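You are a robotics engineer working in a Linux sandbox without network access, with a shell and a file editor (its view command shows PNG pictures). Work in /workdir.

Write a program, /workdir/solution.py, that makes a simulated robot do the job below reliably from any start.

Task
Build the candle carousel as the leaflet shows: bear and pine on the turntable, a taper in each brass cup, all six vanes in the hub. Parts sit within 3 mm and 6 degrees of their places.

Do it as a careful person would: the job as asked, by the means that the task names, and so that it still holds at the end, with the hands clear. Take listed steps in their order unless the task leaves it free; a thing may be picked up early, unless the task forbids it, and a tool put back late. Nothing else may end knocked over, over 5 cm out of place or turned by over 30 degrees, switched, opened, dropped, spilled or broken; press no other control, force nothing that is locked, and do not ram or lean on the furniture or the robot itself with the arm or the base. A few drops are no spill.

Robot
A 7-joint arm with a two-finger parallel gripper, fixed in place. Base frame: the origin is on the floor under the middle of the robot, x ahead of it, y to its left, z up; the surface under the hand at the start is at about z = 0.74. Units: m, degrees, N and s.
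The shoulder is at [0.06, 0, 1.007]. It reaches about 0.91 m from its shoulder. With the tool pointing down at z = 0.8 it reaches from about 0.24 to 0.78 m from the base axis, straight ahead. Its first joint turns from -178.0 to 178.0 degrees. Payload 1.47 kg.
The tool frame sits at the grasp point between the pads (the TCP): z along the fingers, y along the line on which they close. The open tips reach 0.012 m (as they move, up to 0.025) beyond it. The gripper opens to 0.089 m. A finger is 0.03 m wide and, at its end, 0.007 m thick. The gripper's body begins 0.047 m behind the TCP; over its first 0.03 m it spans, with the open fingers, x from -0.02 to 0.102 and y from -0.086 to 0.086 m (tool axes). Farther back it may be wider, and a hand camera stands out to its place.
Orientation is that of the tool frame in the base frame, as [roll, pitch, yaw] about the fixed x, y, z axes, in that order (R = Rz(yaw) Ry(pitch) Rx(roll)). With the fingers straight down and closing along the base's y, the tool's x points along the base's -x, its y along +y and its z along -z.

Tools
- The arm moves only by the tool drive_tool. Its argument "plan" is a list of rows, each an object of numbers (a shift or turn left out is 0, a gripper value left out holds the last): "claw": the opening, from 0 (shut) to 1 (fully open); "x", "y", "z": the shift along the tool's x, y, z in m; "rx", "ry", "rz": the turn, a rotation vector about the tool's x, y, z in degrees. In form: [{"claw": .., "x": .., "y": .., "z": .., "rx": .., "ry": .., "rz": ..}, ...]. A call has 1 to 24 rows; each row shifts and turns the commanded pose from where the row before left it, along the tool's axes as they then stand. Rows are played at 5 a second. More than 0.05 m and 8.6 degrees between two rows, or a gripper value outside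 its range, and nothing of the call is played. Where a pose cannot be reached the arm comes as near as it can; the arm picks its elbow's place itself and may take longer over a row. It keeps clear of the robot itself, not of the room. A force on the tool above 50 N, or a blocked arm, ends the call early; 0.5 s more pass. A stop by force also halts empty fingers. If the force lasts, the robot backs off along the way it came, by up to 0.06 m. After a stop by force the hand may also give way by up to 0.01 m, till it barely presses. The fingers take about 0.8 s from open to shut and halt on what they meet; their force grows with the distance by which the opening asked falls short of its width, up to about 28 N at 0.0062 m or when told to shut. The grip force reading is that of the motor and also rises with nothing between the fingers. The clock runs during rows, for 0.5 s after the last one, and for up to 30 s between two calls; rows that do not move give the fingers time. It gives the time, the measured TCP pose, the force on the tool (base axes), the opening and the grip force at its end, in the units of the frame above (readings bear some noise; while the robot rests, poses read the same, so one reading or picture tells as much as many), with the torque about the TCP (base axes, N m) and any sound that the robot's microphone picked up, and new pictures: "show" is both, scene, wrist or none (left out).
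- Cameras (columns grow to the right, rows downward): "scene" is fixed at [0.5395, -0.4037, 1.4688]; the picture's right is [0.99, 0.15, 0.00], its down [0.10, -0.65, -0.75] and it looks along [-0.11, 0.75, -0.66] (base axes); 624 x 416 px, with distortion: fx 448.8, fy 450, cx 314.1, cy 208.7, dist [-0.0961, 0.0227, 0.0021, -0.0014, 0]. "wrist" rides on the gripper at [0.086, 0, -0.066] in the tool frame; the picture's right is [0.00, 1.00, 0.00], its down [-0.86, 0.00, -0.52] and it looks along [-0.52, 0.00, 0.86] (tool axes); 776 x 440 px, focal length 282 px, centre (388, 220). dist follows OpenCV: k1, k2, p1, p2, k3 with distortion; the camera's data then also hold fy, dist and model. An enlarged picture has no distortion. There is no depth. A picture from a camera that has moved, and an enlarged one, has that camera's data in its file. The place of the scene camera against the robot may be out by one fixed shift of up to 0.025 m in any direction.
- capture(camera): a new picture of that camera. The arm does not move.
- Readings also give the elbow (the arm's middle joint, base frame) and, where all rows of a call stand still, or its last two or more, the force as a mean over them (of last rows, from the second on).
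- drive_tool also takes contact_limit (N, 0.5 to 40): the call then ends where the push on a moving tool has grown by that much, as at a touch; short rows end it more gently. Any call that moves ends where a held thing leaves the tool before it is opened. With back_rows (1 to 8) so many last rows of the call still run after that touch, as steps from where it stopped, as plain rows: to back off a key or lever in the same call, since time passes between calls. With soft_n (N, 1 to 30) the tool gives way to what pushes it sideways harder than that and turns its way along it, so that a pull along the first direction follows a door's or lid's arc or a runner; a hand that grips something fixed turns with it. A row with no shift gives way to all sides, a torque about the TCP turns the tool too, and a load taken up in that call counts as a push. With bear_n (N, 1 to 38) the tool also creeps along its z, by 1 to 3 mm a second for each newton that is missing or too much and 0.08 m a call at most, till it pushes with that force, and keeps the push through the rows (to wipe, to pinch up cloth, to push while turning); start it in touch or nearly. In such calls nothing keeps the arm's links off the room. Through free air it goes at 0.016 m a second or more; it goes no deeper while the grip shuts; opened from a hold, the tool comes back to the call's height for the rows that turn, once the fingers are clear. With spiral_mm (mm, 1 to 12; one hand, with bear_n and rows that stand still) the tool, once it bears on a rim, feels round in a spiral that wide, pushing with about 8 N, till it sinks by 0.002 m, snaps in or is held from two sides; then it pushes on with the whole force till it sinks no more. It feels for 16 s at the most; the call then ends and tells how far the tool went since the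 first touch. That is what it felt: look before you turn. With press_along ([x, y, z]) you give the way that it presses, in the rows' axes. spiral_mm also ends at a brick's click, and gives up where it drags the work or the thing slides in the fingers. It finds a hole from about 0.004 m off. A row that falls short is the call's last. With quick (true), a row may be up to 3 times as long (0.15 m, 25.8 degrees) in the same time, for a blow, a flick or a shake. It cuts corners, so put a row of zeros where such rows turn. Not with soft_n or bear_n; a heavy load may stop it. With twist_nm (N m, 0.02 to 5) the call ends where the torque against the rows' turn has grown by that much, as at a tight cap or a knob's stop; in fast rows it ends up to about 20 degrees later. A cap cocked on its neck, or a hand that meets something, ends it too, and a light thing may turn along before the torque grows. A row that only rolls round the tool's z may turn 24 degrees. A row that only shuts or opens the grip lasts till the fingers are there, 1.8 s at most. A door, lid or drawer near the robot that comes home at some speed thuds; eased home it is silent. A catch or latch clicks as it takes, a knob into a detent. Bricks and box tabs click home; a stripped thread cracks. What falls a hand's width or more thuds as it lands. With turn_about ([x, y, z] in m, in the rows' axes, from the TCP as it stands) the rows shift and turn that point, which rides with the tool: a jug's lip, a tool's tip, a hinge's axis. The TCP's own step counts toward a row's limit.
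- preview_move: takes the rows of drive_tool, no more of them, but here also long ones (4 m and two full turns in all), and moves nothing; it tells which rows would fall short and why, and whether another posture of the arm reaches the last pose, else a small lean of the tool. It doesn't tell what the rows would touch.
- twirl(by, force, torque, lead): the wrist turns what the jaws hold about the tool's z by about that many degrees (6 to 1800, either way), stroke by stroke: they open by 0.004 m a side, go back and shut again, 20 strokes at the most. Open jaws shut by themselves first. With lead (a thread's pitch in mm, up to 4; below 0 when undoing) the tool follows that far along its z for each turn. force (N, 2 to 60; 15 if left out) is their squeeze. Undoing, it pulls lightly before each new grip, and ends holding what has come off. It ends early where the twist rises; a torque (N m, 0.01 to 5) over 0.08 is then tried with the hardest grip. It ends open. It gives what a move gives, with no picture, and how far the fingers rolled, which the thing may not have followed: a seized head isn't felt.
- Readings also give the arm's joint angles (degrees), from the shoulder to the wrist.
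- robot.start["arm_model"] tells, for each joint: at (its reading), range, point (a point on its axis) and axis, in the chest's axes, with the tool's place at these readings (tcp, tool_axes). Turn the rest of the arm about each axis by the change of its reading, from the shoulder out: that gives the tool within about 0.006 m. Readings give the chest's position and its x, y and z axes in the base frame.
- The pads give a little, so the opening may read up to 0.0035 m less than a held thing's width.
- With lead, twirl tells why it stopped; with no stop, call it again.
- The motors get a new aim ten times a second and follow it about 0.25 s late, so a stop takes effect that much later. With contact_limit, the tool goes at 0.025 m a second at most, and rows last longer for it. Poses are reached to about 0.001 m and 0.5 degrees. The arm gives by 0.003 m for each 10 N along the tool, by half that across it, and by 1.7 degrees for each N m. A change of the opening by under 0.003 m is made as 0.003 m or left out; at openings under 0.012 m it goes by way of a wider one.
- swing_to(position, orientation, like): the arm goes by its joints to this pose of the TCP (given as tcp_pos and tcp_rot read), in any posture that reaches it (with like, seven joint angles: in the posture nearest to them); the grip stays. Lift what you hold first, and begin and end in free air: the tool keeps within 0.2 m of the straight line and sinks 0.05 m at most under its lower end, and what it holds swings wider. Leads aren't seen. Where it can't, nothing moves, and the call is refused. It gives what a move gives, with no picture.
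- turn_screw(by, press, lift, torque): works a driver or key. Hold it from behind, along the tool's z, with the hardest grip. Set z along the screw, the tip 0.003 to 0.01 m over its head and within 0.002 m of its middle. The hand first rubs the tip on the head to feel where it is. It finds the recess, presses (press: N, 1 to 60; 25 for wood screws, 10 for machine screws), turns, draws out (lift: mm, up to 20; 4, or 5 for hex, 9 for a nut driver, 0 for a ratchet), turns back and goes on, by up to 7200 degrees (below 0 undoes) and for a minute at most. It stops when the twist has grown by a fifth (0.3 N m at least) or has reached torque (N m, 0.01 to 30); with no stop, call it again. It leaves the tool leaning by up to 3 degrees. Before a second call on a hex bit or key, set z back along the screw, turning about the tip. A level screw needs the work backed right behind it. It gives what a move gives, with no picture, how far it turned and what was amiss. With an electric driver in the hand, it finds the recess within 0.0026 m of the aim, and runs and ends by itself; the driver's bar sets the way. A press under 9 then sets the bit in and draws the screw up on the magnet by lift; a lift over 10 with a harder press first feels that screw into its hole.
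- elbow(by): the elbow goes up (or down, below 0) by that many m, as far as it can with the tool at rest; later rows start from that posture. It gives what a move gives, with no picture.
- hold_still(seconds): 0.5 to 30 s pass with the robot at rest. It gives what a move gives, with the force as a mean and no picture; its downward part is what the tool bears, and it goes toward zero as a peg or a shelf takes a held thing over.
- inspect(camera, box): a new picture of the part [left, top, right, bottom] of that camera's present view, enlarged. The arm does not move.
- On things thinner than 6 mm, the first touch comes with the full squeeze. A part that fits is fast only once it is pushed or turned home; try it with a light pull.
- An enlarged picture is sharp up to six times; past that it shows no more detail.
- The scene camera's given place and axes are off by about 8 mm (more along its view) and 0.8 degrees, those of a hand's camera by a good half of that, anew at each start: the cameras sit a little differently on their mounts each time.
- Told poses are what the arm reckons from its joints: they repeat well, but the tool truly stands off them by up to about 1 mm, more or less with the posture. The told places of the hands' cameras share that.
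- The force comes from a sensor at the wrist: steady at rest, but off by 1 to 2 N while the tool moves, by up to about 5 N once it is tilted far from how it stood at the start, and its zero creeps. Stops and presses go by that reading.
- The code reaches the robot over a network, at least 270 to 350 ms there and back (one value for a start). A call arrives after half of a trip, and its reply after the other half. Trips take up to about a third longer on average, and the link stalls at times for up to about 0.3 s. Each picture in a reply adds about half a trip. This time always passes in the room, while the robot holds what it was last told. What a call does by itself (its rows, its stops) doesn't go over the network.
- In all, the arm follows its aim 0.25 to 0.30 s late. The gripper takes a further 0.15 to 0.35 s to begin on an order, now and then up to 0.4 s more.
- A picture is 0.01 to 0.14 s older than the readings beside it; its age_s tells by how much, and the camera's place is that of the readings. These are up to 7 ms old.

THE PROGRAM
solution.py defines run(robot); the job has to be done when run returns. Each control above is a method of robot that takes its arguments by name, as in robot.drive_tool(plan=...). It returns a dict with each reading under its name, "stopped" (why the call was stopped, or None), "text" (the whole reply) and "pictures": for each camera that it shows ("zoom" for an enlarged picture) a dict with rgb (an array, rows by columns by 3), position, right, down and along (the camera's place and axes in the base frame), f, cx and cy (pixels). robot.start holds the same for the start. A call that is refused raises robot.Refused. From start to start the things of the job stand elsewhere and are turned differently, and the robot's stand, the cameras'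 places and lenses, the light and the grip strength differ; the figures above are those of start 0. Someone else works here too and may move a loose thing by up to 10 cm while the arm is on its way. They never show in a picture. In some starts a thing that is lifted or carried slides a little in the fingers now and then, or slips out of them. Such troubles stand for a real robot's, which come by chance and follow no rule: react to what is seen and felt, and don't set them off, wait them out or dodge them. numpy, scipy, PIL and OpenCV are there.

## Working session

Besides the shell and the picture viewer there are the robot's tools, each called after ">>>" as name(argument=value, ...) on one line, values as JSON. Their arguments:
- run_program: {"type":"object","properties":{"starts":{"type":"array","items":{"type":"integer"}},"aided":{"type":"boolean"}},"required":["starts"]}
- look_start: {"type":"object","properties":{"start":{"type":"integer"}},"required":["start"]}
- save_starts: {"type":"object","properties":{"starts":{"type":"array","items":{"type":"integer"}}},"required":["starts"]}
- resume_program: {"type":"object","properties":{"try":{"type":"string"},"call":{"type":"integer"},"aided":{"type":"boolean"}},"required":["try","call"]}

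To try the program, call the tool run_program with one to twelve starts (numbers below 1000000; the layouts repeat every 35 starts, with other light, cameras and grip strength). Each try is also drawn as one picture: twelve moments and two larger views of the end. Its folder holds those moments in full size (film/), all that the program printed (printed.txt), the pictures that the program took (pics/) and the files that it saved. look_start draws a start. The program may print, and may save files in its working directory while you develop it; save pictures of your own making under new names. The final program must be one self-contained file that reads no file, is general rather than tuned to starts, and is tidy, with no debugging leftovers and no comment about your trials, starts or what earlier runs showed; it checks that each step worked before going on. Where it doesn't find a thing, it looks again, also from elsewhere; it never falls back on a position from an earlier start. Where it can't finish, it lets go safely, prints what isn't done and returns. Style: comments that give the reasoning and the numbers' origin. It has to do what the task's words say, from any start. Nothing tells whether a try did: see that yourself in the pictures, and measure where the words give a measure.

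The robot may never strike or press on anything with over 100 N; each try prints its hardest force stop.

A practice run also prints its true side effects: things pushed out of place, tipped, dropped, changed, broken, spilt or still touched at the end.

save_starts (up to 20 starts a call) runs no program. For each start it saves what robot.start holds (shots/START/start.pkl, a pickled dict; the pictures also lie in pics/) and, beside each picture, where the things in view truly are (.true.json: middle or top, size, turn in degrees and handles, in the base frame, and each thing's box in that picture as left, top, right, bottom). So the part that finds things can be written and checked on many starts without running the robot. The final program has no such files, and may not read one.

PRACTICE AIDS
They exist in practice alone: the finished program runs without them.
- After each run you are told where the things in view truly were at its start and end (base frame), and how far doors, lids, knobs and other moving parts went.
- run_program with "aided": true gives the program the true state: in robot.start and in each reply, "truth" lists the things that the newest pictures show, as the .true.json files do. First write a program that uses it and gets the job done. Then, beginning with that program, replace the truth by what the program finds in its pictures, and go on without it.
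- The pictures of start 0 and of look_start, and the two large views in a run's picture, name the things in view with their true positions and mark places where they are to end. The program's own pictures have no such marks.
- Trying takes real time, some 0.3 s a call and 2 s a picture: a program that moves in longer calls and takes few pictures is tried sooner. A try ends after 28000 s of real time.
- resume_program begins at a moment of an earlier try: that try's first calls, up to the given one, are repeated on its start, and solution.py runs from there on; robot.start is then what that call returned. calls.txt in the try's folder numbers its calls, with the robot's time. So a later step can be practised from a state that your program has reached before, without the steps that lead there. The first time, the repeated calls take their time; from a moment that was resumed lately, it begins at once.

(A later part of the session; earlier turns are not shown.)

View /workdir/dev/m0.jpg

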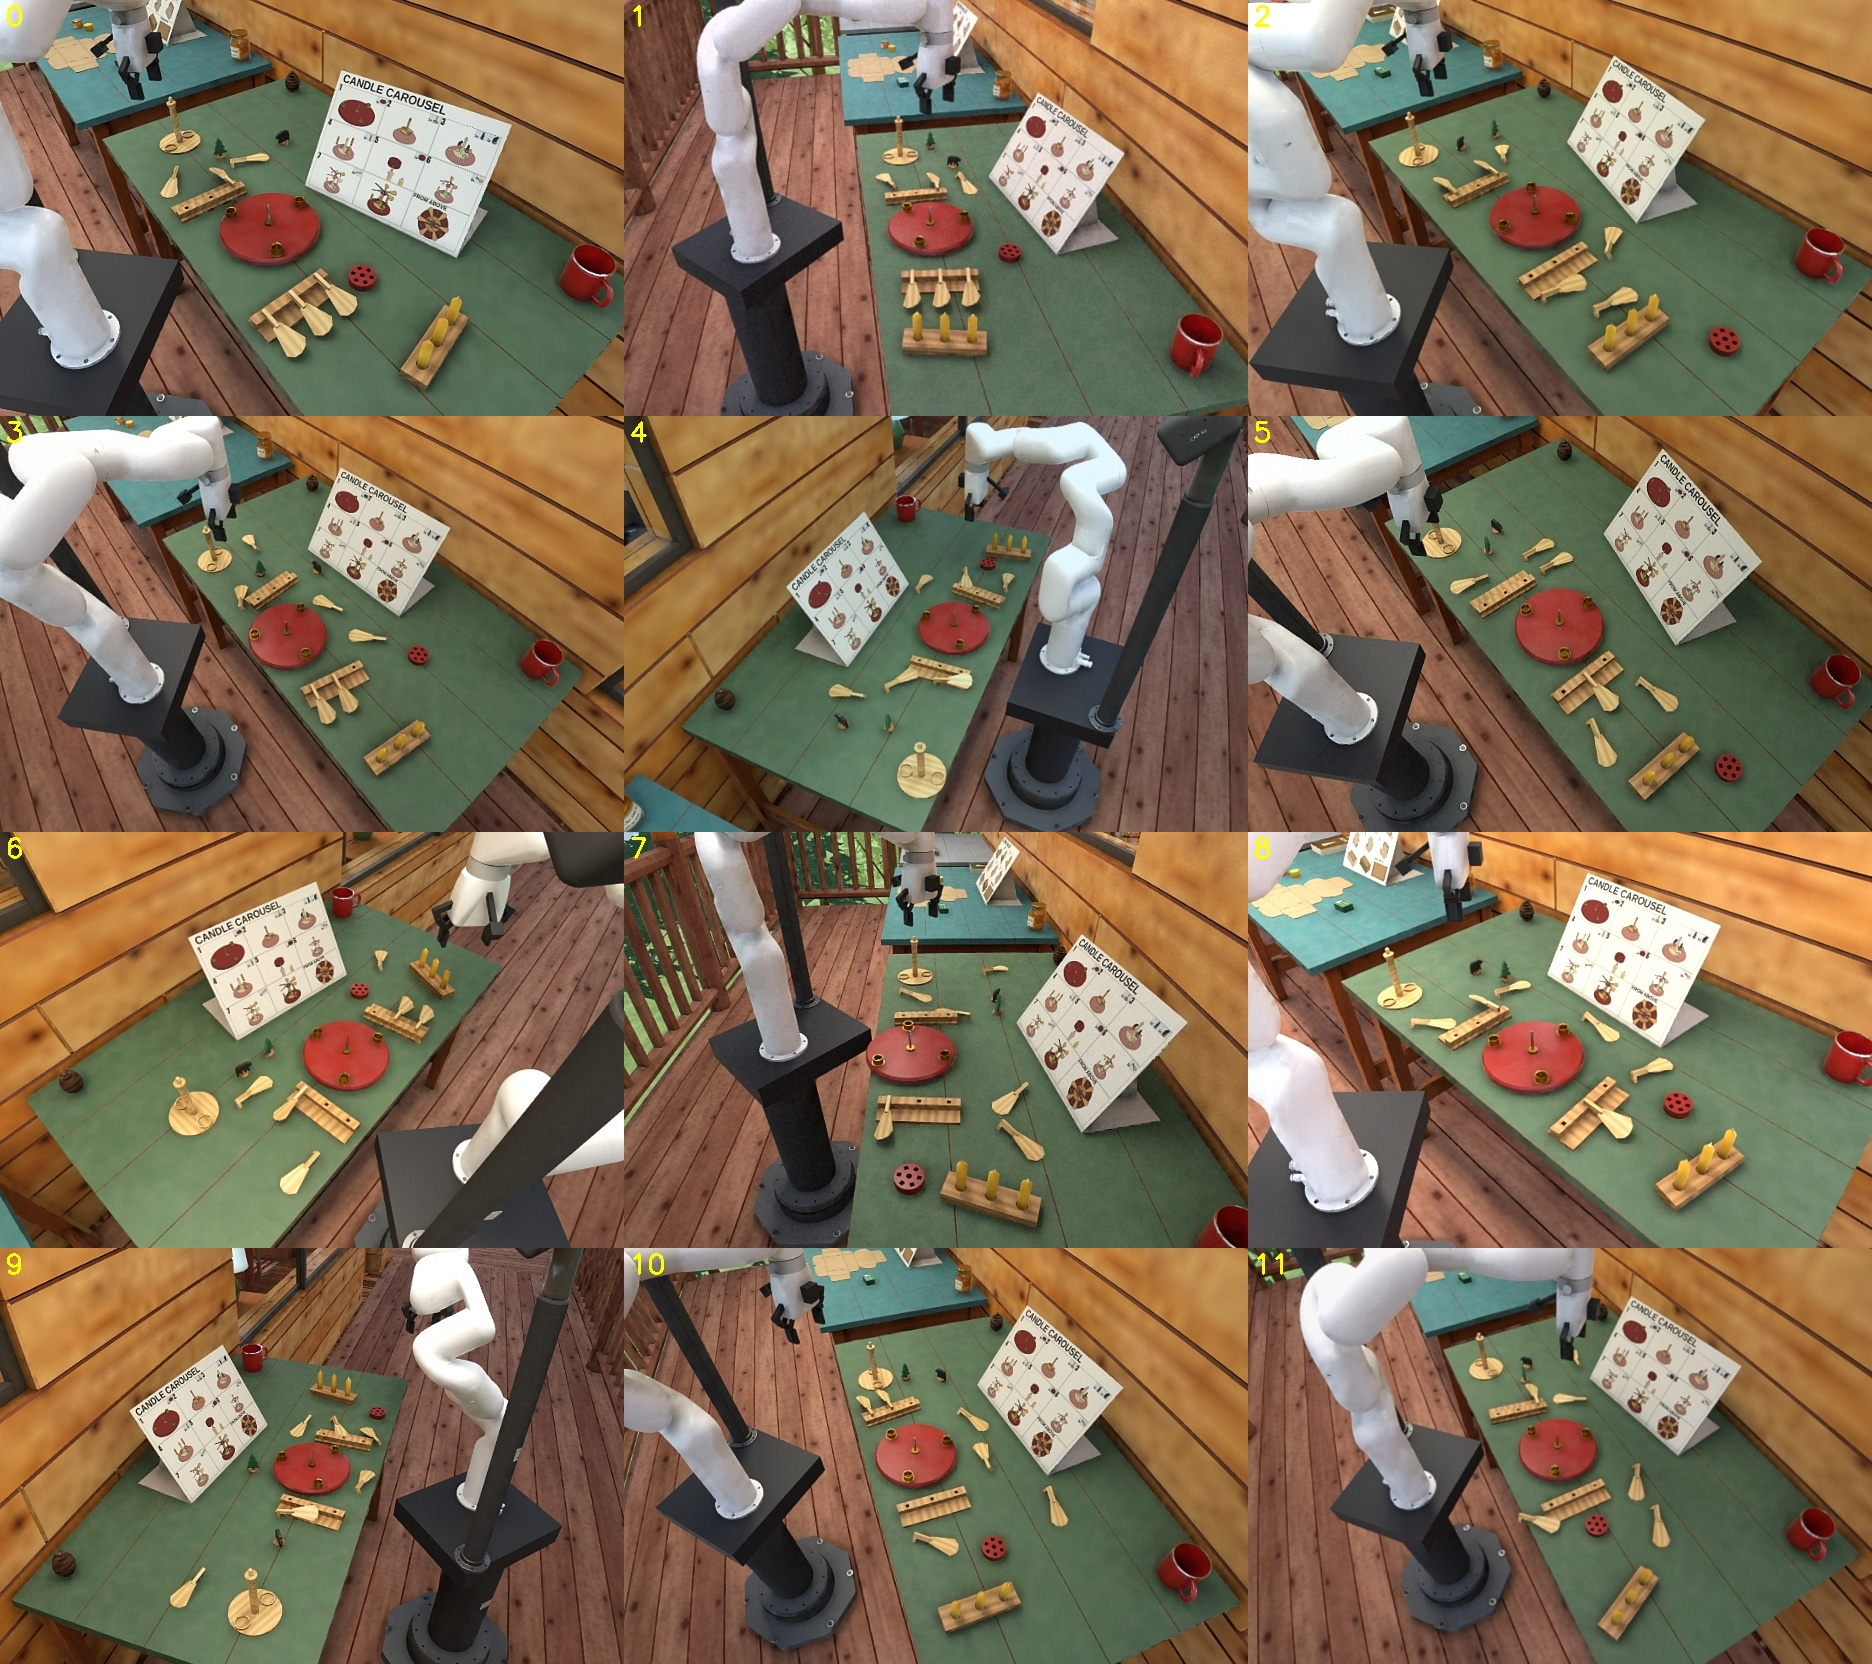

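View /workdir/dev/m1.jpg

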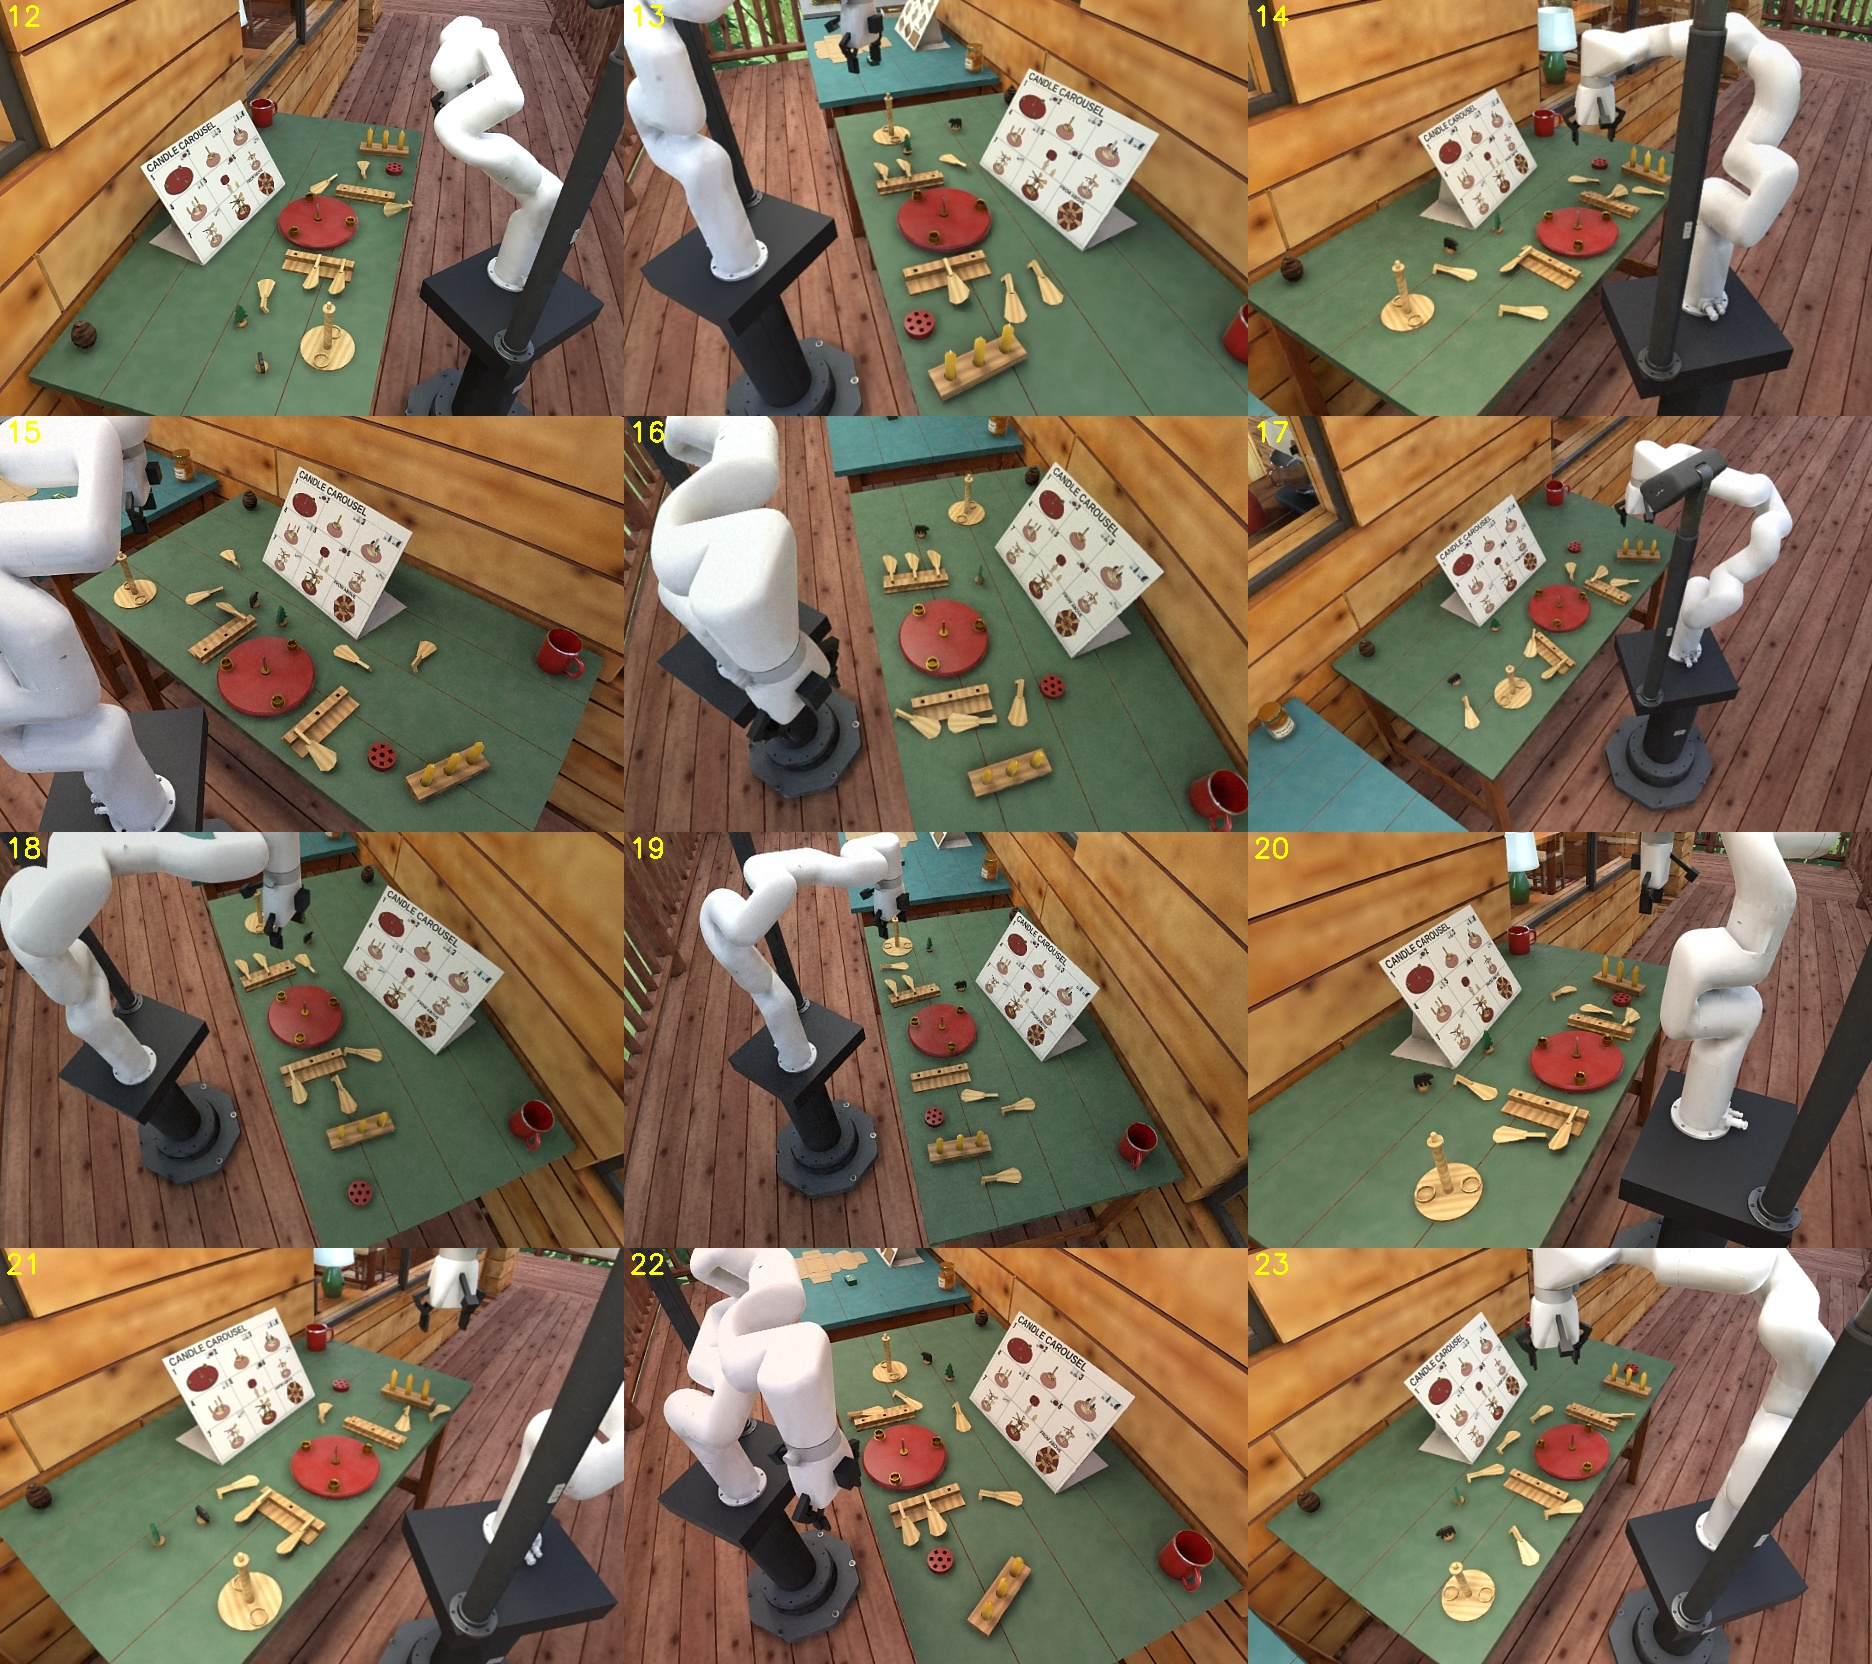

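View /workdir/dev/m2.jpg

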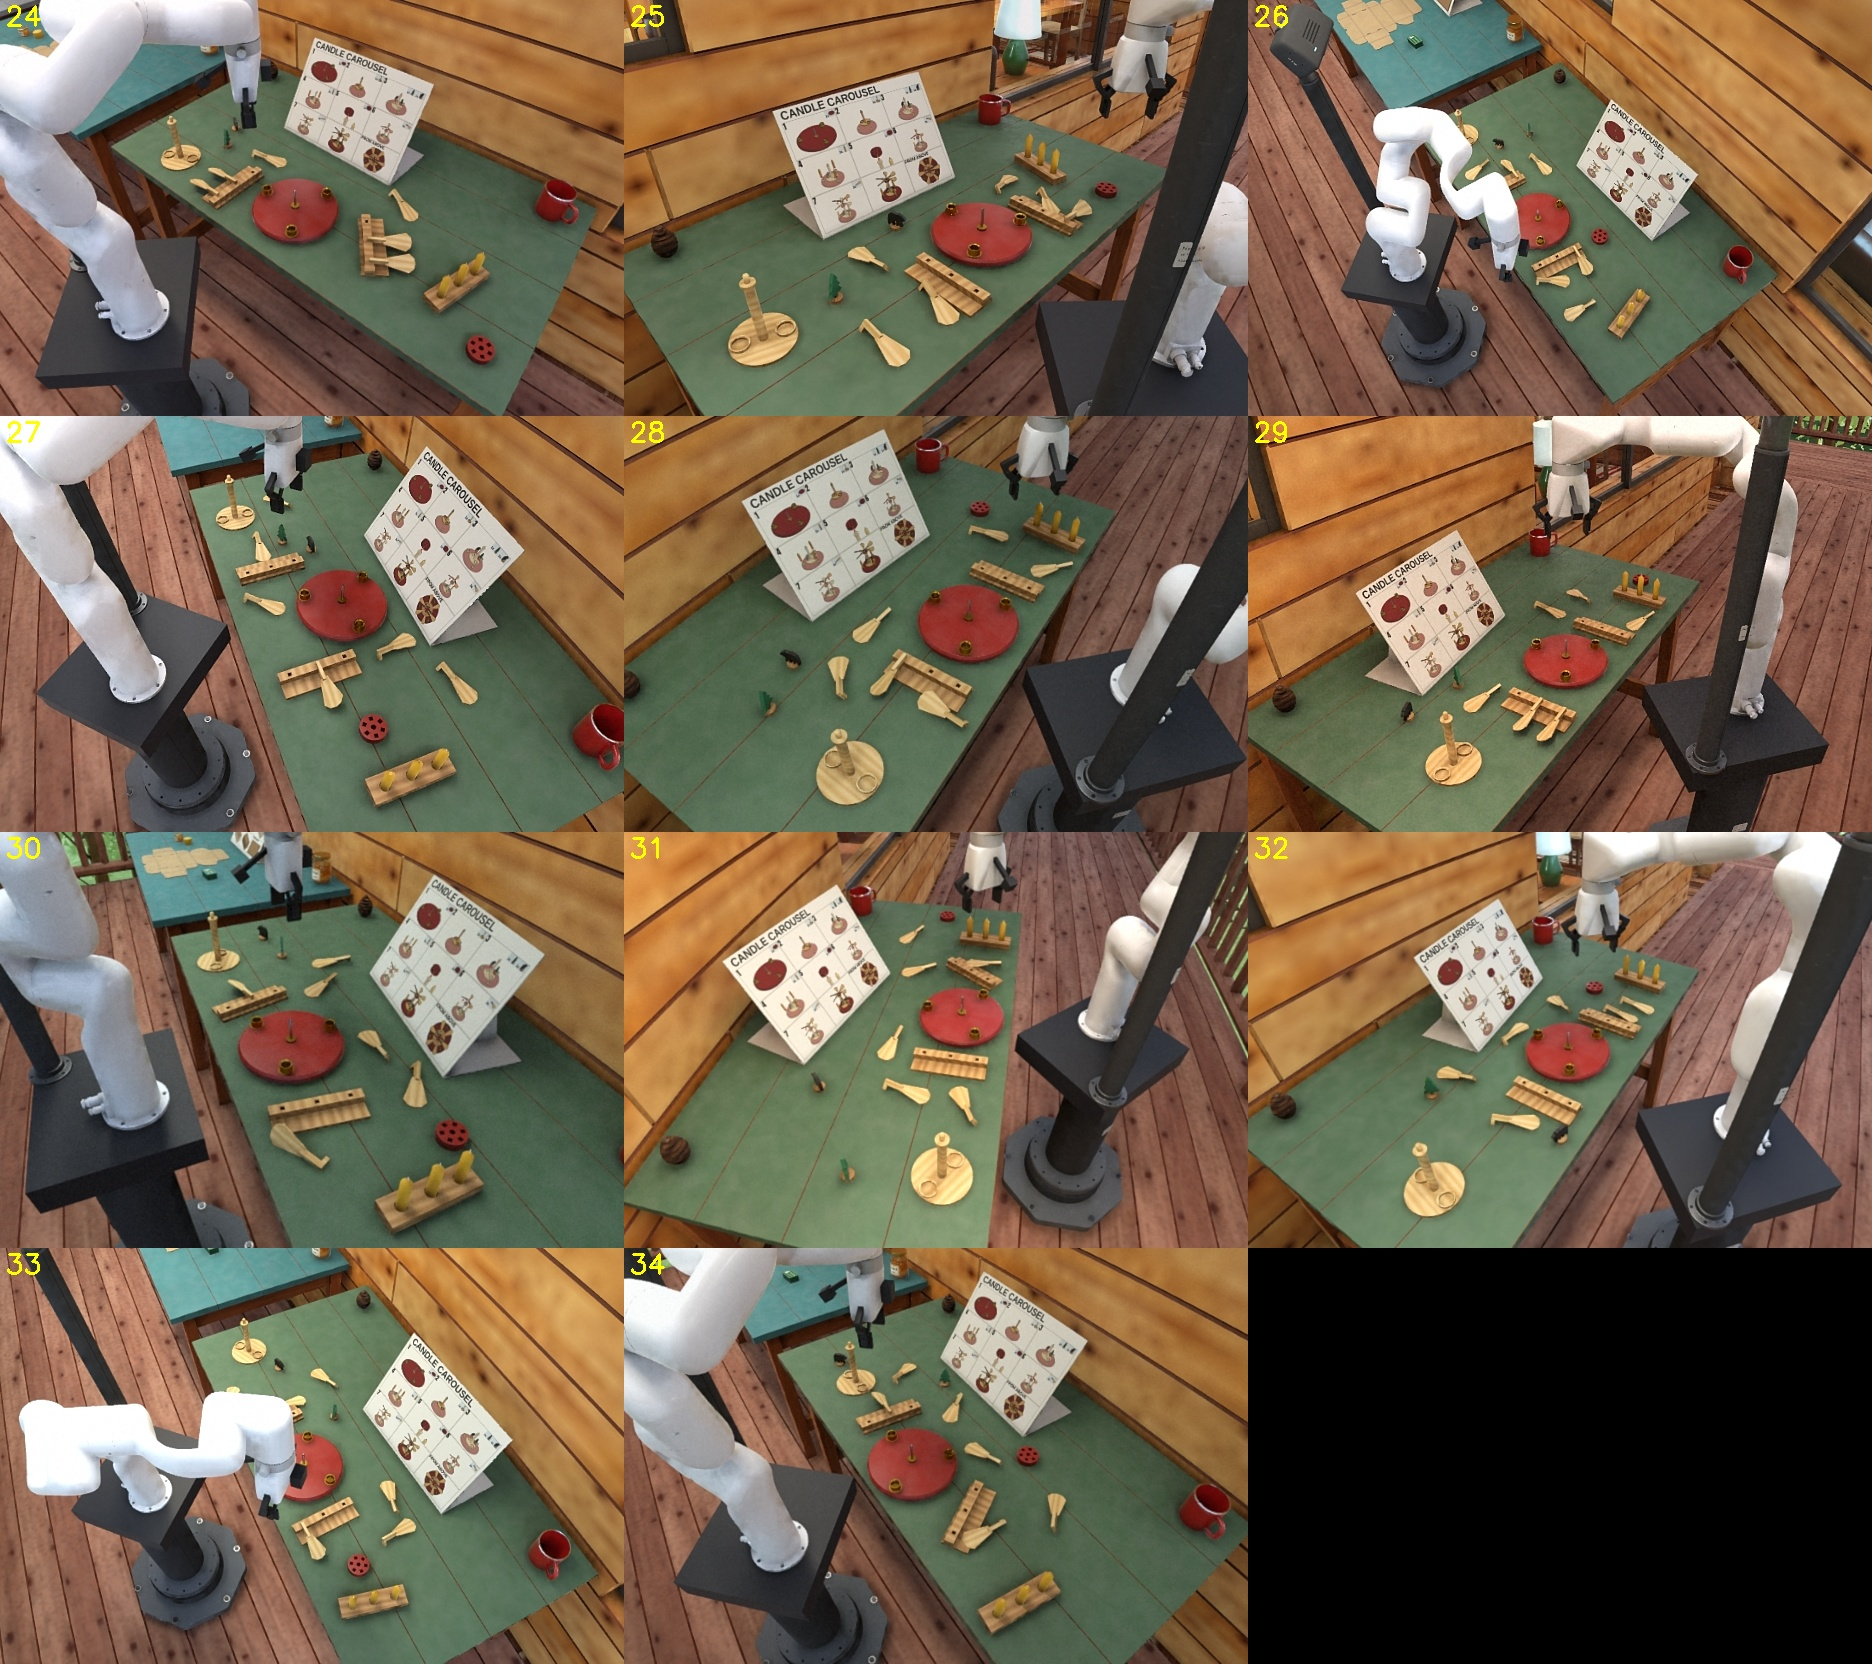

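```bash
cd /workdir && python3 - <<'EOF'
import json
for s in range(35):
    T={}
    for c in ['scene','wrist']:
        for t in json.load(open(f'shots/{s}/pics/000_{c}.true.json'))['things']:
            T[(t['name'],tuple(t['centre']))]=t
    if s in (0,1,4,5): 
        for t in T.values():
            if 'vane' not in t['name'] or 'holder' in t['name']: print(s,{k:v for k,v in t.items() if k!='box'})
    print(s, sorted(set(t['name'] for t in T.values())-{'carousel base','carousel turntable','fretwork bear','fretwork pine','beeswax taper','vane hub','carousel vane'}))
EOF
cat > dev/xlib.py <<'EOF'
import numpy as np, cv2, pickle, json, time
from scipy.spatial.transform import Rotation as Rot

def rpy2R(rpy): return Rot.from_euler('xyz', rpy, degrees=True).as_matrix()
def R2rpy(R): return [float(v) for v in Rot.from_matrix(R).as_euler('xyz', degrees=True)]
CAM_P=np.array([0.086,0,-0.066])
CAM_R=np.array([[0,1,0],[-0.856,0,-0.5166],[-0.5166,0,0.856]]).T
def down(yaw, tilt=0):
    # tool x (camera side) at azimuth yaw
    c,s=np.cos(np.radians(yaw)),np.sin(np.radians(yaw))
    R=np.array([[c,s,0],[s,-c,0],[0,0,-1.]])
    return R@Rot.from_euler('y',tilt,degrees=True).as_matrix()
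class Arm:
    def __init__(s,robot):
        s.r=robot; s.last=robot.start; s.n=0
        s.p=np.array(robot.start['tcp_pos']); s.R=rpy2R(robot.start['tcp_rot'])
    def take(s,r):
        s.last=r; s.p=np.array(r['tcp_pos']); s.R=rpy2R(r['tcp_rot']); return r
    def rows(s,p,R,step=0.045,ang=8.0):
        dr=Rot.from_matrix(s.R.T@R).as_rotvec()
        n=int(max(1,np.ceil(np.linalg.norm(p-s.p)/step),np.ceil(np.degrees(np.linalg.norm(dr))/ang)))
        out=[];Rc=s.R.copy()
        for i in range(n):
            d=Rc.T@((p-s.p)/n); w=np.degrees(dr)/n
            out.append(dict(x=float(d[0]),y=float(d[1]),z=float(d[2]),rx=float(w[0]),ry=float(w[1]),rz=float(w[2])))
            Rc=Rc@Rot.from_rotvec(dr/n).as_matrix()
        return out
    def go(s,p,R=None,step=0.045,**kw):
        p=np.array(p,float); R=s.R if R is None else R
        rows=s.rows(p,R,step)
        for i in range(0,len(rows),24):
            r=s.take(s.r.drive_tool(plan=rows[i:i+24],**kw))
            if r['stopped']: print('stopped',r['stopped']); break
        e=np.linalg.norm(s.p-p); a=np.degrees(Rot.from_matrix(s.R.T@R).magnitude())
        print('go',np.round(p,4),'err mm %.2f deg %.2f'%(e*1e3,a),'t',r['clock'],'F',r['wrist_force'],r['joint angles'])
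        return r
    def swing(s,p,R):
        r=s.take(s.r.swing_to(position=[float(v) for v in p],orientation=R2rpy(R)))
        print('swing',np.round(p,4),r['tcp_pos'],r['joint angles'],r['clock'])
        return r
    def grip(s,w):
        r=s.take(s.r.drive_tool(plan=[{'claw':float(min(1,max(0,w/0.089)))}]))
        print('grip',w,r['width'],r['grasp_force'],r['wrist_force'],r['clock'])
        return r
    def look_pose(s,target,dist,yaw,tilt):
        R=down(yaw,tilt); a=R@CAM_R[:,2]
        return np.array(target)-a*dist-R@CAM_P, R
    def shot(s,name,box=None,cam='wrist'):
        r=s.r.capture(camera=cam) if box is None else s.r.inspect(camera=cam,box=[int(v) for v in box])
        pic=list(r['pictures'].values())[0]
        d={k:v for k,v in r.items() if k!='pictures'}; d['pic']=pic
        pickle.dump(d,open(name+'.pkl','wb'))
        return r
EOF
cat > dev/e1.py <<'EOF'
def run(robot):
    a=Arm(robot)
    T=robot.start['truth']
    print(T)
    r=a.shot('leaf',[300,60,520,265],'scene'); print(r['text']); print({k:(v if k!='rgb' else v.shape) for k,v in r['pictures']['zoom'].items()})
    def find(n): 
        L=T['things'] if isinstance(T,dict) else T
        return [t for t in L if n in t['name']]
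    for nm,d in (('turntable',0.30),('pine',0.2),('bear',0.2),('base',0.3),('hub',0.2),('taper',0.22)):
        t=find(nm)[0]; c=np.array(t['centre'])
        az=np.degrees(np.arctan2(c[1],c[0]))
        for tilt in (0,):
            p,R=a.look_pose(c,d,az+180,tilt)
            a.go([a.p[0],a.p[1],1.0])
            a.go([p[0],p[1],1.0],R)
            a.go(p,R)
            h=282*max(t['size'])*0.65/d
            r=a.shot(nm,[388-h,220-h,388+h,220+h]); print(r['text']); print({k:(v if k!='rgb' else v.shape) for k,v in r['pictures']['zoom'].items()})
EOF
cat dev/xlib.py dev/e1.py > solution.py
```

```text
0 {'name': 'carousel base', 'centre': [0.341, 0.336, 0.779], 'size': [0.23, 0.23, 0.078], 'yaw': -38.0, 'tilt': 0, 'foot_top_z': [0.74, 0.818]}
0 {'name': 'carousel turntable', 'centre': [-0.003, 0.664, 0.815], 'size': [0.12, 0.12, 0.151], 'yaw': 71.0, 'tilt': 0, 'foot_top_z': [0.74, 0.891]}
0 {'name': 'fretwork bear', 'centre': [0.301, 0.696, 0.762], 'size': [0.046, 0.028, 0.044], 'yaw': -132.0, 'tilt': 0, 'foot_top_z': [0.74, 0.784]}
0 {'name': 'fretwork pine', 'centre': [0.142, 0.605, 0.774], 'size': [0.038, 0.028, 0.068], 'yaw': 31.0, 'tilt': 0, 'foot_top_z': [0.74, 0.808]}
0 {'name': 'beeswax taper', 'centre': [0.675, 0.023, 0.788], 'size': [0.018, 0.018, 0.085], 'yaw': -30.0, 'tilt': 0, 'foot_top_z': [0.746, 0.831]}
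0 {'name': 'beeswax taper', 'centre': [0.702, 0.071, 0.788], 'size': [0.018, 0.018, 0.085], 'yaw': -30.0, 'tilt': 0, 'foot_top_z': [0.746, 0.831]}
0 {'name': 'beeswax taper', 'centre': [0.73, 0.119, 0.788], 'size': [0.018, 0.018, 0.085], 'yaw': -30.0, 'tilt': 0, 'foot_top_z': [0.746, 0.831]}
0 {'name': 'vane holder', 'centre': [0.17, 0.416, 0.752], 'size': [0.065, 0.18, 0.024], 'yaw': 136.0, 'tilt': 0, 'foot_top_z': [0.74, 0.764]}
0 ['vane holder']
1 {'name': 'carousel base', 'centre': [0.392, 0.321, 0.779], 'size': [0.23, 0.23, 0.078], 'yaw': -42.0, 'tilt': 0, 'foot_top_z': [0.74, 0.818]}
1 {'name': 'carousel turntable', 'centre': [0.062, 0.612, 0.815], 'size': [0.12, 0.12, 0.151], 'yaw': 46.0, 'tilt': 0, 'foot_top_z': [0.74, 0.891]}
1 {'name': 'fretwork bear', 'centre': [0.254, 0.652, 0.762], 'size': [0.046, 0.028, 0.044], 'yaw': 26.0, 'tilt': 0, 'foot_top_z': [0.74, 0.784]}
1 {'name': 'fretwork pine', 'centre': [0.109, 0.723, 0.774], 'size': [0.038, 0.028, 0.068], 'yaw': -123.0, 'tilt': 0, 'foot_top_z': [0.74, 0.808]}
1 {'name': 'beeswax taper', 'centre': [0.603, -0.023, 0.788], 'size': [0.018, 0.018, 0.085], 'yaw': -59.0, 'tilt': 0, 'foot_top_z': [0.746, 0.831]}
1 {'name': 'beeswax taper', 'centre': [0.65, 0.005, 0.788], 'size': [0.018, 0.018, 0.085], 'yaw': -59.0, 'tilt': 0, 'foot_top_z': [0.746, 0.831]}
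1 {'name': 'beeswax taper', 'centre': [0.697, 0.033, 0.788], 'size': [0.018, 0.018, 0.085], 'yaw': -59.0, 'tilt': 0, 'foot_top_z': [0.746, 0.831]}
1 {'name': 'vane holder', 'centre': [0.259, 0.434, 0.752], 'size': [0.065, 0.18, 0.024], 'yaw': 134.0, 'tilt': 0, 'foot_top_z': [0.74, 0.764]}
1 {'name': 'carousel leaflet', 'centre': [0.607, 0.612, 0.873], 'size': [0.42, 0.193, 0.265], 'yaw': -36.0, 'tilt': 0, 'foot_top_z': [0.74, 1.005]}
1 ['carousel leaflet', 'vane holder']
2 ['vane holder']
3 ['vane holder']
4 {'name': 'carousel base', 'centre': [0.407, 0.01, 0.779], 'size': [0.23, 0.23, 0.078], 'yaw': -87.0, 'tilt': 0, 'foot_top_z': [0.74, 0.818]}
4 {'name': 'carousel turntable', 'centre': [0.29, 0.511, 0.815], 'size': [0.12, 0.12, 0.151], 'yaw': 8.0, 'tilt': 0, 'foot_top_z': [0.74, 0.891]}
4 {'name': 'fretwork bear', 'centre': [0.546, 0.462, 0.762], 'size': [0.046, 0.028, 0.044], 'yaw': -18.0, 'tilt': 0, 'foot_top_z': [0.74, 0.784]}
4 {'name': 'fretwork pine', 'centre': [0.426, 0.423, 0.774], 'size': [0.038, 0.028, 0.068], 'yaw': 102.0, 'tilt': 0, 'foot_top_z': [0.74, 0.808]}
4 {'name': 'beeswax taper', 'centre': [0.309, -0.461, 0.788], 'size': [0.018, 0.018, 0.085], 'yaw': -80.0, 'tilt': 0, 'foot_top_z': [0.746, 0.831]}
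4 {'name': 'beeswax taper', 'centre': [0.363, -0.452, 0.788], 'size': [0.018, 0.018, 0.085], 'yaw': -80.0, 'tilt': 0, 'foot_top_z': [0.746, 0.831]}
4 {'name': 'beeswax taper', 'centre': [0.417, -0.442, 0.788], 'size': [0.018, 0.018, 0.085], 'yaw': -80.0, 'tilt': 0, 'foot_top_z': [0.746, 0.831]}
4 {'name': 'vane holder', 'centre': [0.388, -0.177, 0.752], 'size': [0.065, 0.18, 0.024], 'yaw': -97.0, 'tilt': 0, 'foot_top_z': [0.74, 0.764]}
4 {'name': 'candle block', 'centre': [0.363, -0.452, 0.751], 'size': [0.17, 0.05, 0.022], 'yaw': 10.0, 'tilt': 0, 'foot_top_z': [0.74, 0.762]}
4 ['candle block', 'vane holder']
5 {'name': 'carousel base', 'centre': [0.513, 0.307, 0.779], 'size': [0.23, 0.23, 0.078], 'yaw': -46.0, 'tilt': 0, 'foot_top_z': [0.74, 0.818]}
5 {'name': 'carousel turntable', 'centre': [0.127, 0.559, 0.815], 'size': [0.12, 0.12, 0.151], 'yaw': -40.0, 'tilt': 0, 'foot_top_z': [0.74, 0.891]}
5 {'name': 'fretwork bear', 'centre': [0.287, 0.623, 0.762], 'size': [0.046, 0.028, 0.044], 'yaw': -38.0, 'tilt': 0, 'foot_top_z': [0.74, 0.784]}
5 {'name': 'fretwork pine', 'centre': [0.277, 0.538, 0.774], 'size': [0.038, 0.028, 0.068], 'yaw': 92.0, 'tilt': 0, 'foot_top_z': [0.74, 0.808]}
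5 {'name': 'beeswax taper', 'centre': [0.742, -0.063, 0.788], 'size': [0.018, 0.018, 0.085], 'yaw': -45.0, 'tilt': 0, 'foot_top_z': [0.746, 0.831]}
5 {'name': 'beeswax taper', 'centre': [0.781, -0.024, 0.788], 'size': [0.018, 0.018, 0.085], 'yaw': -45.0, 'tilt': 0, 'foot_top_z': [0.746, 0.831]}
5 {'name': 'beeswax taper', 'centre': [0.82, 0.014, 0.788], 'size': [0.018, 0.018, 0.085], 'yaw': -45.0, 'tilt': 0, 'foot_top_z': [0.746, 0.831]}
5 {'name': 'vane holder', 'centre': [0.35, 0.393, 0.752], 'size': [0.065, 0.18, 0.024], 'yaw': 135.0, 'tilt': 0, 'foot_top_z': [0.74, 0.764]}
5 ['vane holder']
6 ['candle block', 'vane holder']
7 ['vane holder']
8 ['vane holder']
9 ['vane holder']
10 ['vane holder']
11 ['carousel leaflet', 'vane holder']
12 ['candle block', 'vane holder']
13 ['vane holder']
14 ['vane holder']
15 ['vane holder']
16 ['vane holder']
17 ['candle block', 'vane holder']
18 ['vane holder']
19 ['vane holder']
20 ['candle block', 'vane holder']
21 ['candle block', 'vane holder']
22 ['candle block', 'vane holder']
23 ['vane holder']
24 ['carousel leaflet', 'vane holder']
25 ['candle block', 'vane holder']
26 ['vane holder']
27 ['carousel leaflet', 'vane holder']
28 ['candle block', 'vane holder']
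29 ['vane holder']
30 ['carousel leaflet', 'vane holder']
31 ['candle block', 'vane holder']
32 ['carousel leaflet', 'vane holder']
33 ['candle block', 'vane holder']
34 ['carousel leaflet', 'vane holder']
```

>>> run_program(starts=[0], aided=true)

```text
start 0: the program ran to its end; ended at 34 s after 25 calls; force stops 0; side effects: none; picture: runs/004_start0/film.png
truly, at the start (base frame, m): carousel base middle [0.341, 0.336, 0.779], turned -38.0 degrees; carousel turntable middle [-0.003, 0.664, 0.815], turned 71.0 degrees; fretwork bear middle [0.301, 0.696, 0.762], turned -132.0 degrees; fretwork pine middle [0.142, 0.605, 0.774], turned 31.0 degrees; beeswax taper middle [0.675, 0.023, 0.788], turned -30.0 degrees; beeswax taper middle [0.702, 0.071, 0.788], turned -30.0 degrees; beeswax taper middle [0.73, 0.119, 0.788], turned -30.0 degrees; vane hub middle [0.561, 0.213, 0.749], turned 51.0 degrees; carousel vane middle [0.05, 0.469, 0.747], turned -83.0 degrees; carousel vane middle [0.229, 0.596, 0.747], turned 32.0 degrees; carousel vane middle [0.188, 0.49, 0.763], turned 136.0 degrees; carousel vane middle [0.424, 0.055, 0.763], turned -40.0 degrees; carousel vane middle [0.466, 0.105, 0.763], turned -40.0 degrees; carousel vane middle [0.508, 0.155, 0.763], turned -40.0 degrees; vane holder middle [0.17, 0.416, 0.752], turned 136.0 degrees
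truly, at the end (base frame, m): carousel base middle [0.341, 0.336, 0.779], turned -38.0 degrees; carousel turntable middle [-0.003, 0.664, 0.815], turned 71.0 degrees; fretwork bear middle [0.301, 0.696, 0.762], turned -132.0 degrees; beeswax taper middle [0.675, 0.023, 0.788], turned -30.0 degrees; beeswax taper middle [0.702, 0.071, 0.788], turned -30.0 degrees; beeswax taper middle [0.73, 0.119, 0.788], turned -30.0 degrees; vane hub middle [0.561, 0.213, 0.749], turned 51.0 degrees; carousel vane middle [0.424, 0.055, 0.763], turned -40.0 degrees; carousel vane middle [0.466, 0.105, 0.763], turned -40.0 degrees; carousel vane middle [0.508, 0.155, 0.763], turned -40.0 degrees; candle block middle [0.702, 0.071, 0.751], turned 60.0 degrees; vane holder middle [0.436, 0.13, 0.752], turned -40.0 degrees
23 deg 2.79 t 14.0 F [0.1, -0.1, -0.2] [73.3, 58.3, 2.0, 22.6, -1.8, 98.9, -175.3]
go [0.2941 0.6801 0.8672] err mm 2.44 deg 0.30 t 16.1 F [-0.3, -0.1, -0.4] [68.9, 72.2, 12.5, 20.2, -12.0, 87.8, -173.4]
5.18 times; it has an f, cx and cy of its own
{'position': array([0.2584, 0.5995, 0.9328]), 'right': array([-0.9177,  0.3971, -0.002 ]), 'down': array([0.3374, 0.7825, 0.5233]), 'along': array([ 0.2094,  0.4795, -0.8522]), 'f': 1458.7, 'cx': 390.6, 'cy': 222.6, 'age_s': 0.101, 'rgb': (440, 776, 3)}
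go [0.2929 0.6783 1.    ] err mm 132.90 deg 0.17 t 17.5 F [0.0, -0.1, 0.0] [68.9, 72.0, 12.5, 20.3, -12.0, 87.7, -173.3]
go [0.2919 0.2876 1.    ] err mm 1.28 deg 0.14 t 21.0 F [0.0, 0.1, 0.2] [44.8, -20.8, 5.5, 132.0, 2.2, 68.8, -175.4]
go [0.2919 0.2876 0.9698] err mm 0.83 deg 0.30 t 22.0 F [-0.1, -0.2, -0.2] [44.9, -19.1, 5.7, 135.8, 2.1, 63.6, -175.3]
1.57 times; it has an f, cx and cy of its own
{'position': array([0.2307, 0.2279, 1.0357]), 'right': array([-7.031e-01,  7.111e-01,  5.000e-04]), 'down': array([0.6103, 0.603 , 0.5138]), 'along': array([ 0.3651,  0.3615, -0.8579]), 'f': 441.2, 'cx': 388.8, 'cy': 220.8, 'age_s': 0.105, 'rgb': (440, 776, 3)}
go [0.2919 0.2878 1.    ] err mm 1.10 deg 0.20 t 23.5 F [0.0, -0.1, 0.2] [44.9, -20.6, 5.5, 131.7, 2.1, 68.9, -175.3]
go [0.5448 0.2069 1.    ] err mm 1.10 deg 0.37 t 26.4 F [0.1, -0.1, 0.4] [144.4, -22.5, -110.7, 98.8, -22.0, 74.0, -162.0]
go [0.5448 0.2069 0.8542] err mm 2.34 deg 0.52 t 28.1 F [0.0, -0.1, 0.2] [149.0, -34.8, -118.0, 110.5, -36.3, 57.3, -153.4]
4.19 times; it has an f, cx and cy of its own
{'position': array([0.4641, 0.1772, 0.9213]), 'right': array([-0.3607,  0.9327,  0.0059]), 'down': array([0.7999, 0.3061, 0.5162]), 'along': array([ 0.4796,  0.1909, -0.8564]), 'f': 1180.8, 'cx': 390.1, 'cy': 222.1, 'age_s': 0.109, 'rgb': (440, 776, 3)}
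go [0.545 0.209 1.   ] err mm 1.28 deg 0.22 t 30.1 F [-0.3, -0.1, -0.1] [141.8, -25.5, -106.2, 98.5, -25.0, 75.2, -160.3]
go [0.6474 0.0221 1.    ] err mm 0.73 deg 0.27 t 31.9 F [0.0, 0.1, 0.0] [140.6, -34.8, -120.5, 80.5, -29.9, 81.6, -162.0]
go [0.6474 0.0221 0.9103] err mm 1.16 deg 0.32 t 33.6 F [0.0, 0.1, 0.1] [139.1, -38.7, -122.9, 91.0, -34.4, 69.2, -158.8]
3.12 times; it has an f, cx and cy of its own
{'position': array([0.561 , 0.0192, 0.9764]), 'right': array([-0.0319,  0.9995, -0.0034]), 'down': array([0.8535, 0.029 , 0.5202]), 'along': array([ 0.52  ,  0.0137, -0.854 ]), 'f': 879.3, 'cx': 389.6, 'cy': 221.6, 'age_s': 0.112, 'rgb': (440, 776, 3)}
```

```bash
cd /workdir && ls -R runs/004_start0 | head -60; cat runs/004_start0/calls.txt | cut -c1-200; grep -E "^(go|swing|stopped)" runs/004_start0/printed.txt
```

```text
runs/004_start0:
base.pkl
bear.pkl
calls.txt
film
film.png
hub.pkl
leaf.pkl
pics
pine.pkl
printed.txt
solution.py
taper.pkl
turntable.pkl

runs/004_start0/film:
00_0s.png
01_6s.png
02_6s.png
03_12s.png
04_12s.png
05_18s.png
06_18s.png
07_24s.png
08_24s.png
09_30s.png
10_30s.png
11_34s.png

runs/004_start0/pics:
000_scene.json
000_scene.png
000_wrist.json
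000_wrist.png
001_zoom.json
001_zoom.png
006_zoom.json
006_zoom.png
010_zoom.json
010_zoom.png
015_zoom.json
015_zoom.png
020_zoom.json
020_zoom.png
025_zoom.json
025_zoom.png
030_zoom.json
030_zoom.png
1 0.2 s inspect
2 1.4 s drive_tool
3 4.7 s drive_tool
4 5.8 s drive_tool
5 6.0 s inspect
6 7.2 s drive_tool
7 8.8 s drive_tool
8 10.3 s drive_tool
9 10.7 s inspect
10 12.3 s drive_tool
11 14.0 s drive_tool
12 16.1 s drive_tool
13 16.3 s inspect
14 17.5 s drive_tool
15 21.0 s drive_tool
16 22.0 s drive_tool
17 22.3 s inspect
18 23.5 s drive_tool
19 26.4 s drive_tool
20 28.1 s drive_tool
21 28.3 s inspect
22 30.1 s drive_tool
23 31.9 s drive_tool
24 33.6 s drive_tool
25 33.9 s inspect
go [0.0348 0.4911 1.    ] err mm 0.33 deg 0.10 t 1.4 F [-0.1, -0.3, 0.2] [92.0, 3.2, 0.9, 107.7, -0.1, 69.1, -87.0]
go [-0.0027  0.595   1.    ] err mm 0.34 deg 0.15 t 4.7 F [0.2, -0.3, 0.1] [88.6, 25.1, 9.9, 78.5, -4.2, 76.6, -171.7]
go [-0.0027  0.595   1.0058] err mm 0.61 deg 0.19 t 5.8 F [-0.1, 0.0, -0.1] [88.6, 25.2, 10.0, 77.6, -4.2, 77.5, -171.6]
go [-0.0027  0.5951  1.    ] err mm 0.50 deg 0.00 t 7.2 F [0.2, 0.0, 0.1] [88.5, 25.2, 10.0, 78.4, -4.3, 76.7, -171.6]
go [0.138  0.5881 1.    ] err mm 2.54 deg 0.53 t 8.8 F [-0.2, 0.0, -0.3] [77.3, 23.9, 6.8, 79.7, -2.7, 76.4, -173.1]
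go [0.138  0.5881 0.8792] err mm 2.15 deg 0.37 t 10.3 F [-0.2, 0.0, 0.2] [78.1, 28.5, 5.1, 93.2, -3.1, 58.7, -172.5]
go [0.1401 0.5876 1.    ] err mm 2.24 deg 0.00 t 12.3 F [0.0, 0.2, -0.4] [79.0, 23.7, 4.4, 80.4, -2.0, 76.3, -173.1]
go [0.2941 0.6801 1.    ] err mm 51.23 deg 2.79 t 14.0 F [0.1, -0.1, -0.2] [73.3, 58.3, 2.0, 22.6, -1.8, 98.9, -175.3]
go [0.2941 0.6801 0.8672] err mm 2.44 deg 0.30 t 16.1 F [-0.3, -0.1, -0.4] [68.9, 72.2, 12.5, 20.2, -12.0, 87.8, -173.4]
go [0.2929 0.6783 1.    ] err mm 132.90 deg 0.17 t 17.5 F [0.0, -0.1, 0.0] [68.9, 72.0, 12.5, 20.3, -12.0, 87.7, -173.3]
go [0.2919 0.2876 1.    ] err mm 1.28 deg 0.14 t 21.0 F [0.0, 0.1, 0.2] [44.8, -20.8, 5.5, 132.0, 2.2, 68.8, -175.4]
go [0.2919 0.2876 0.9698] err mm 0.83 deg 0.30 t 22.0 F [-0.1, -0.2, -0.2] [44.9, -19.1, 5.7, 135.8, 2.1, 63.6, -175.3]
go [0.2919 0.2878 1.    ] err mm 1.10 deg 0.20 t 23.5 F [0.0, -0.1, 0.2] [44.9, -20.6, 5.5, 131.7, 2.1, 68.9, -175.3]
go [0.5448 0.2069 1.    ] err mm 1.10 deg 0.37 t 26.4 F [0.1, -0.1, 0.4] [144.4, -22.5, -110.7, 98.8, -22.0, 74.0, -162.0]
go [0.5448 0.2069 0.8542] err mm 2.34 deg 0.52 t 28.1 F [0.0, -0.1, 0.2] [149.0, -34.8, -118.0, 110.5, -36.3, 57.3, -153.4]
go [0.545 0.209 1.   ] err mm 1.28 deg 0.22 t 30.1 F [-0.3, -0.1, -0.1] [141.8, -25.5, -106.2, 98.5, -25.0, 75.2, -160.3]
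go [0.6474 0.0221 1.    ] err mm 0.73 deg 0.27 t 31.9 F [0.0, 0.1, 0.0] [140.6, -34.8, -120.5, 80.5, -29.9, 81.6, -162.0]
go [0.6474 0.0221 0.9103] err mm 1.16 deg 0.32 t 33.6 F [0.0, 0.1, 0.1] [139.1, -38.7, -122.9, 91.0, -34.4, 69.2, -158.8]
```

View /workdir/runs/004_start0/pics/001_zoom.png

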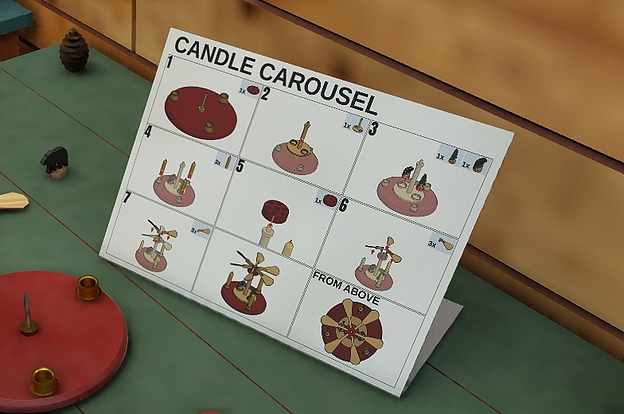

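```bash
cd /workdir && python3 -c "
import cv2,numpy as np
ims=[cv2.imread(f'runs/004_start0/pics/{n:03d}_zoom.png') for n in (6,10,15,20,25,30)]
cv2.imwrite('dev/v.jpg',np.vstack([np.hstack([i[:,130:646] for i in ims[k*3:k*3+3]]) for k in range(2)]))
"
```

```text
(no output)
```

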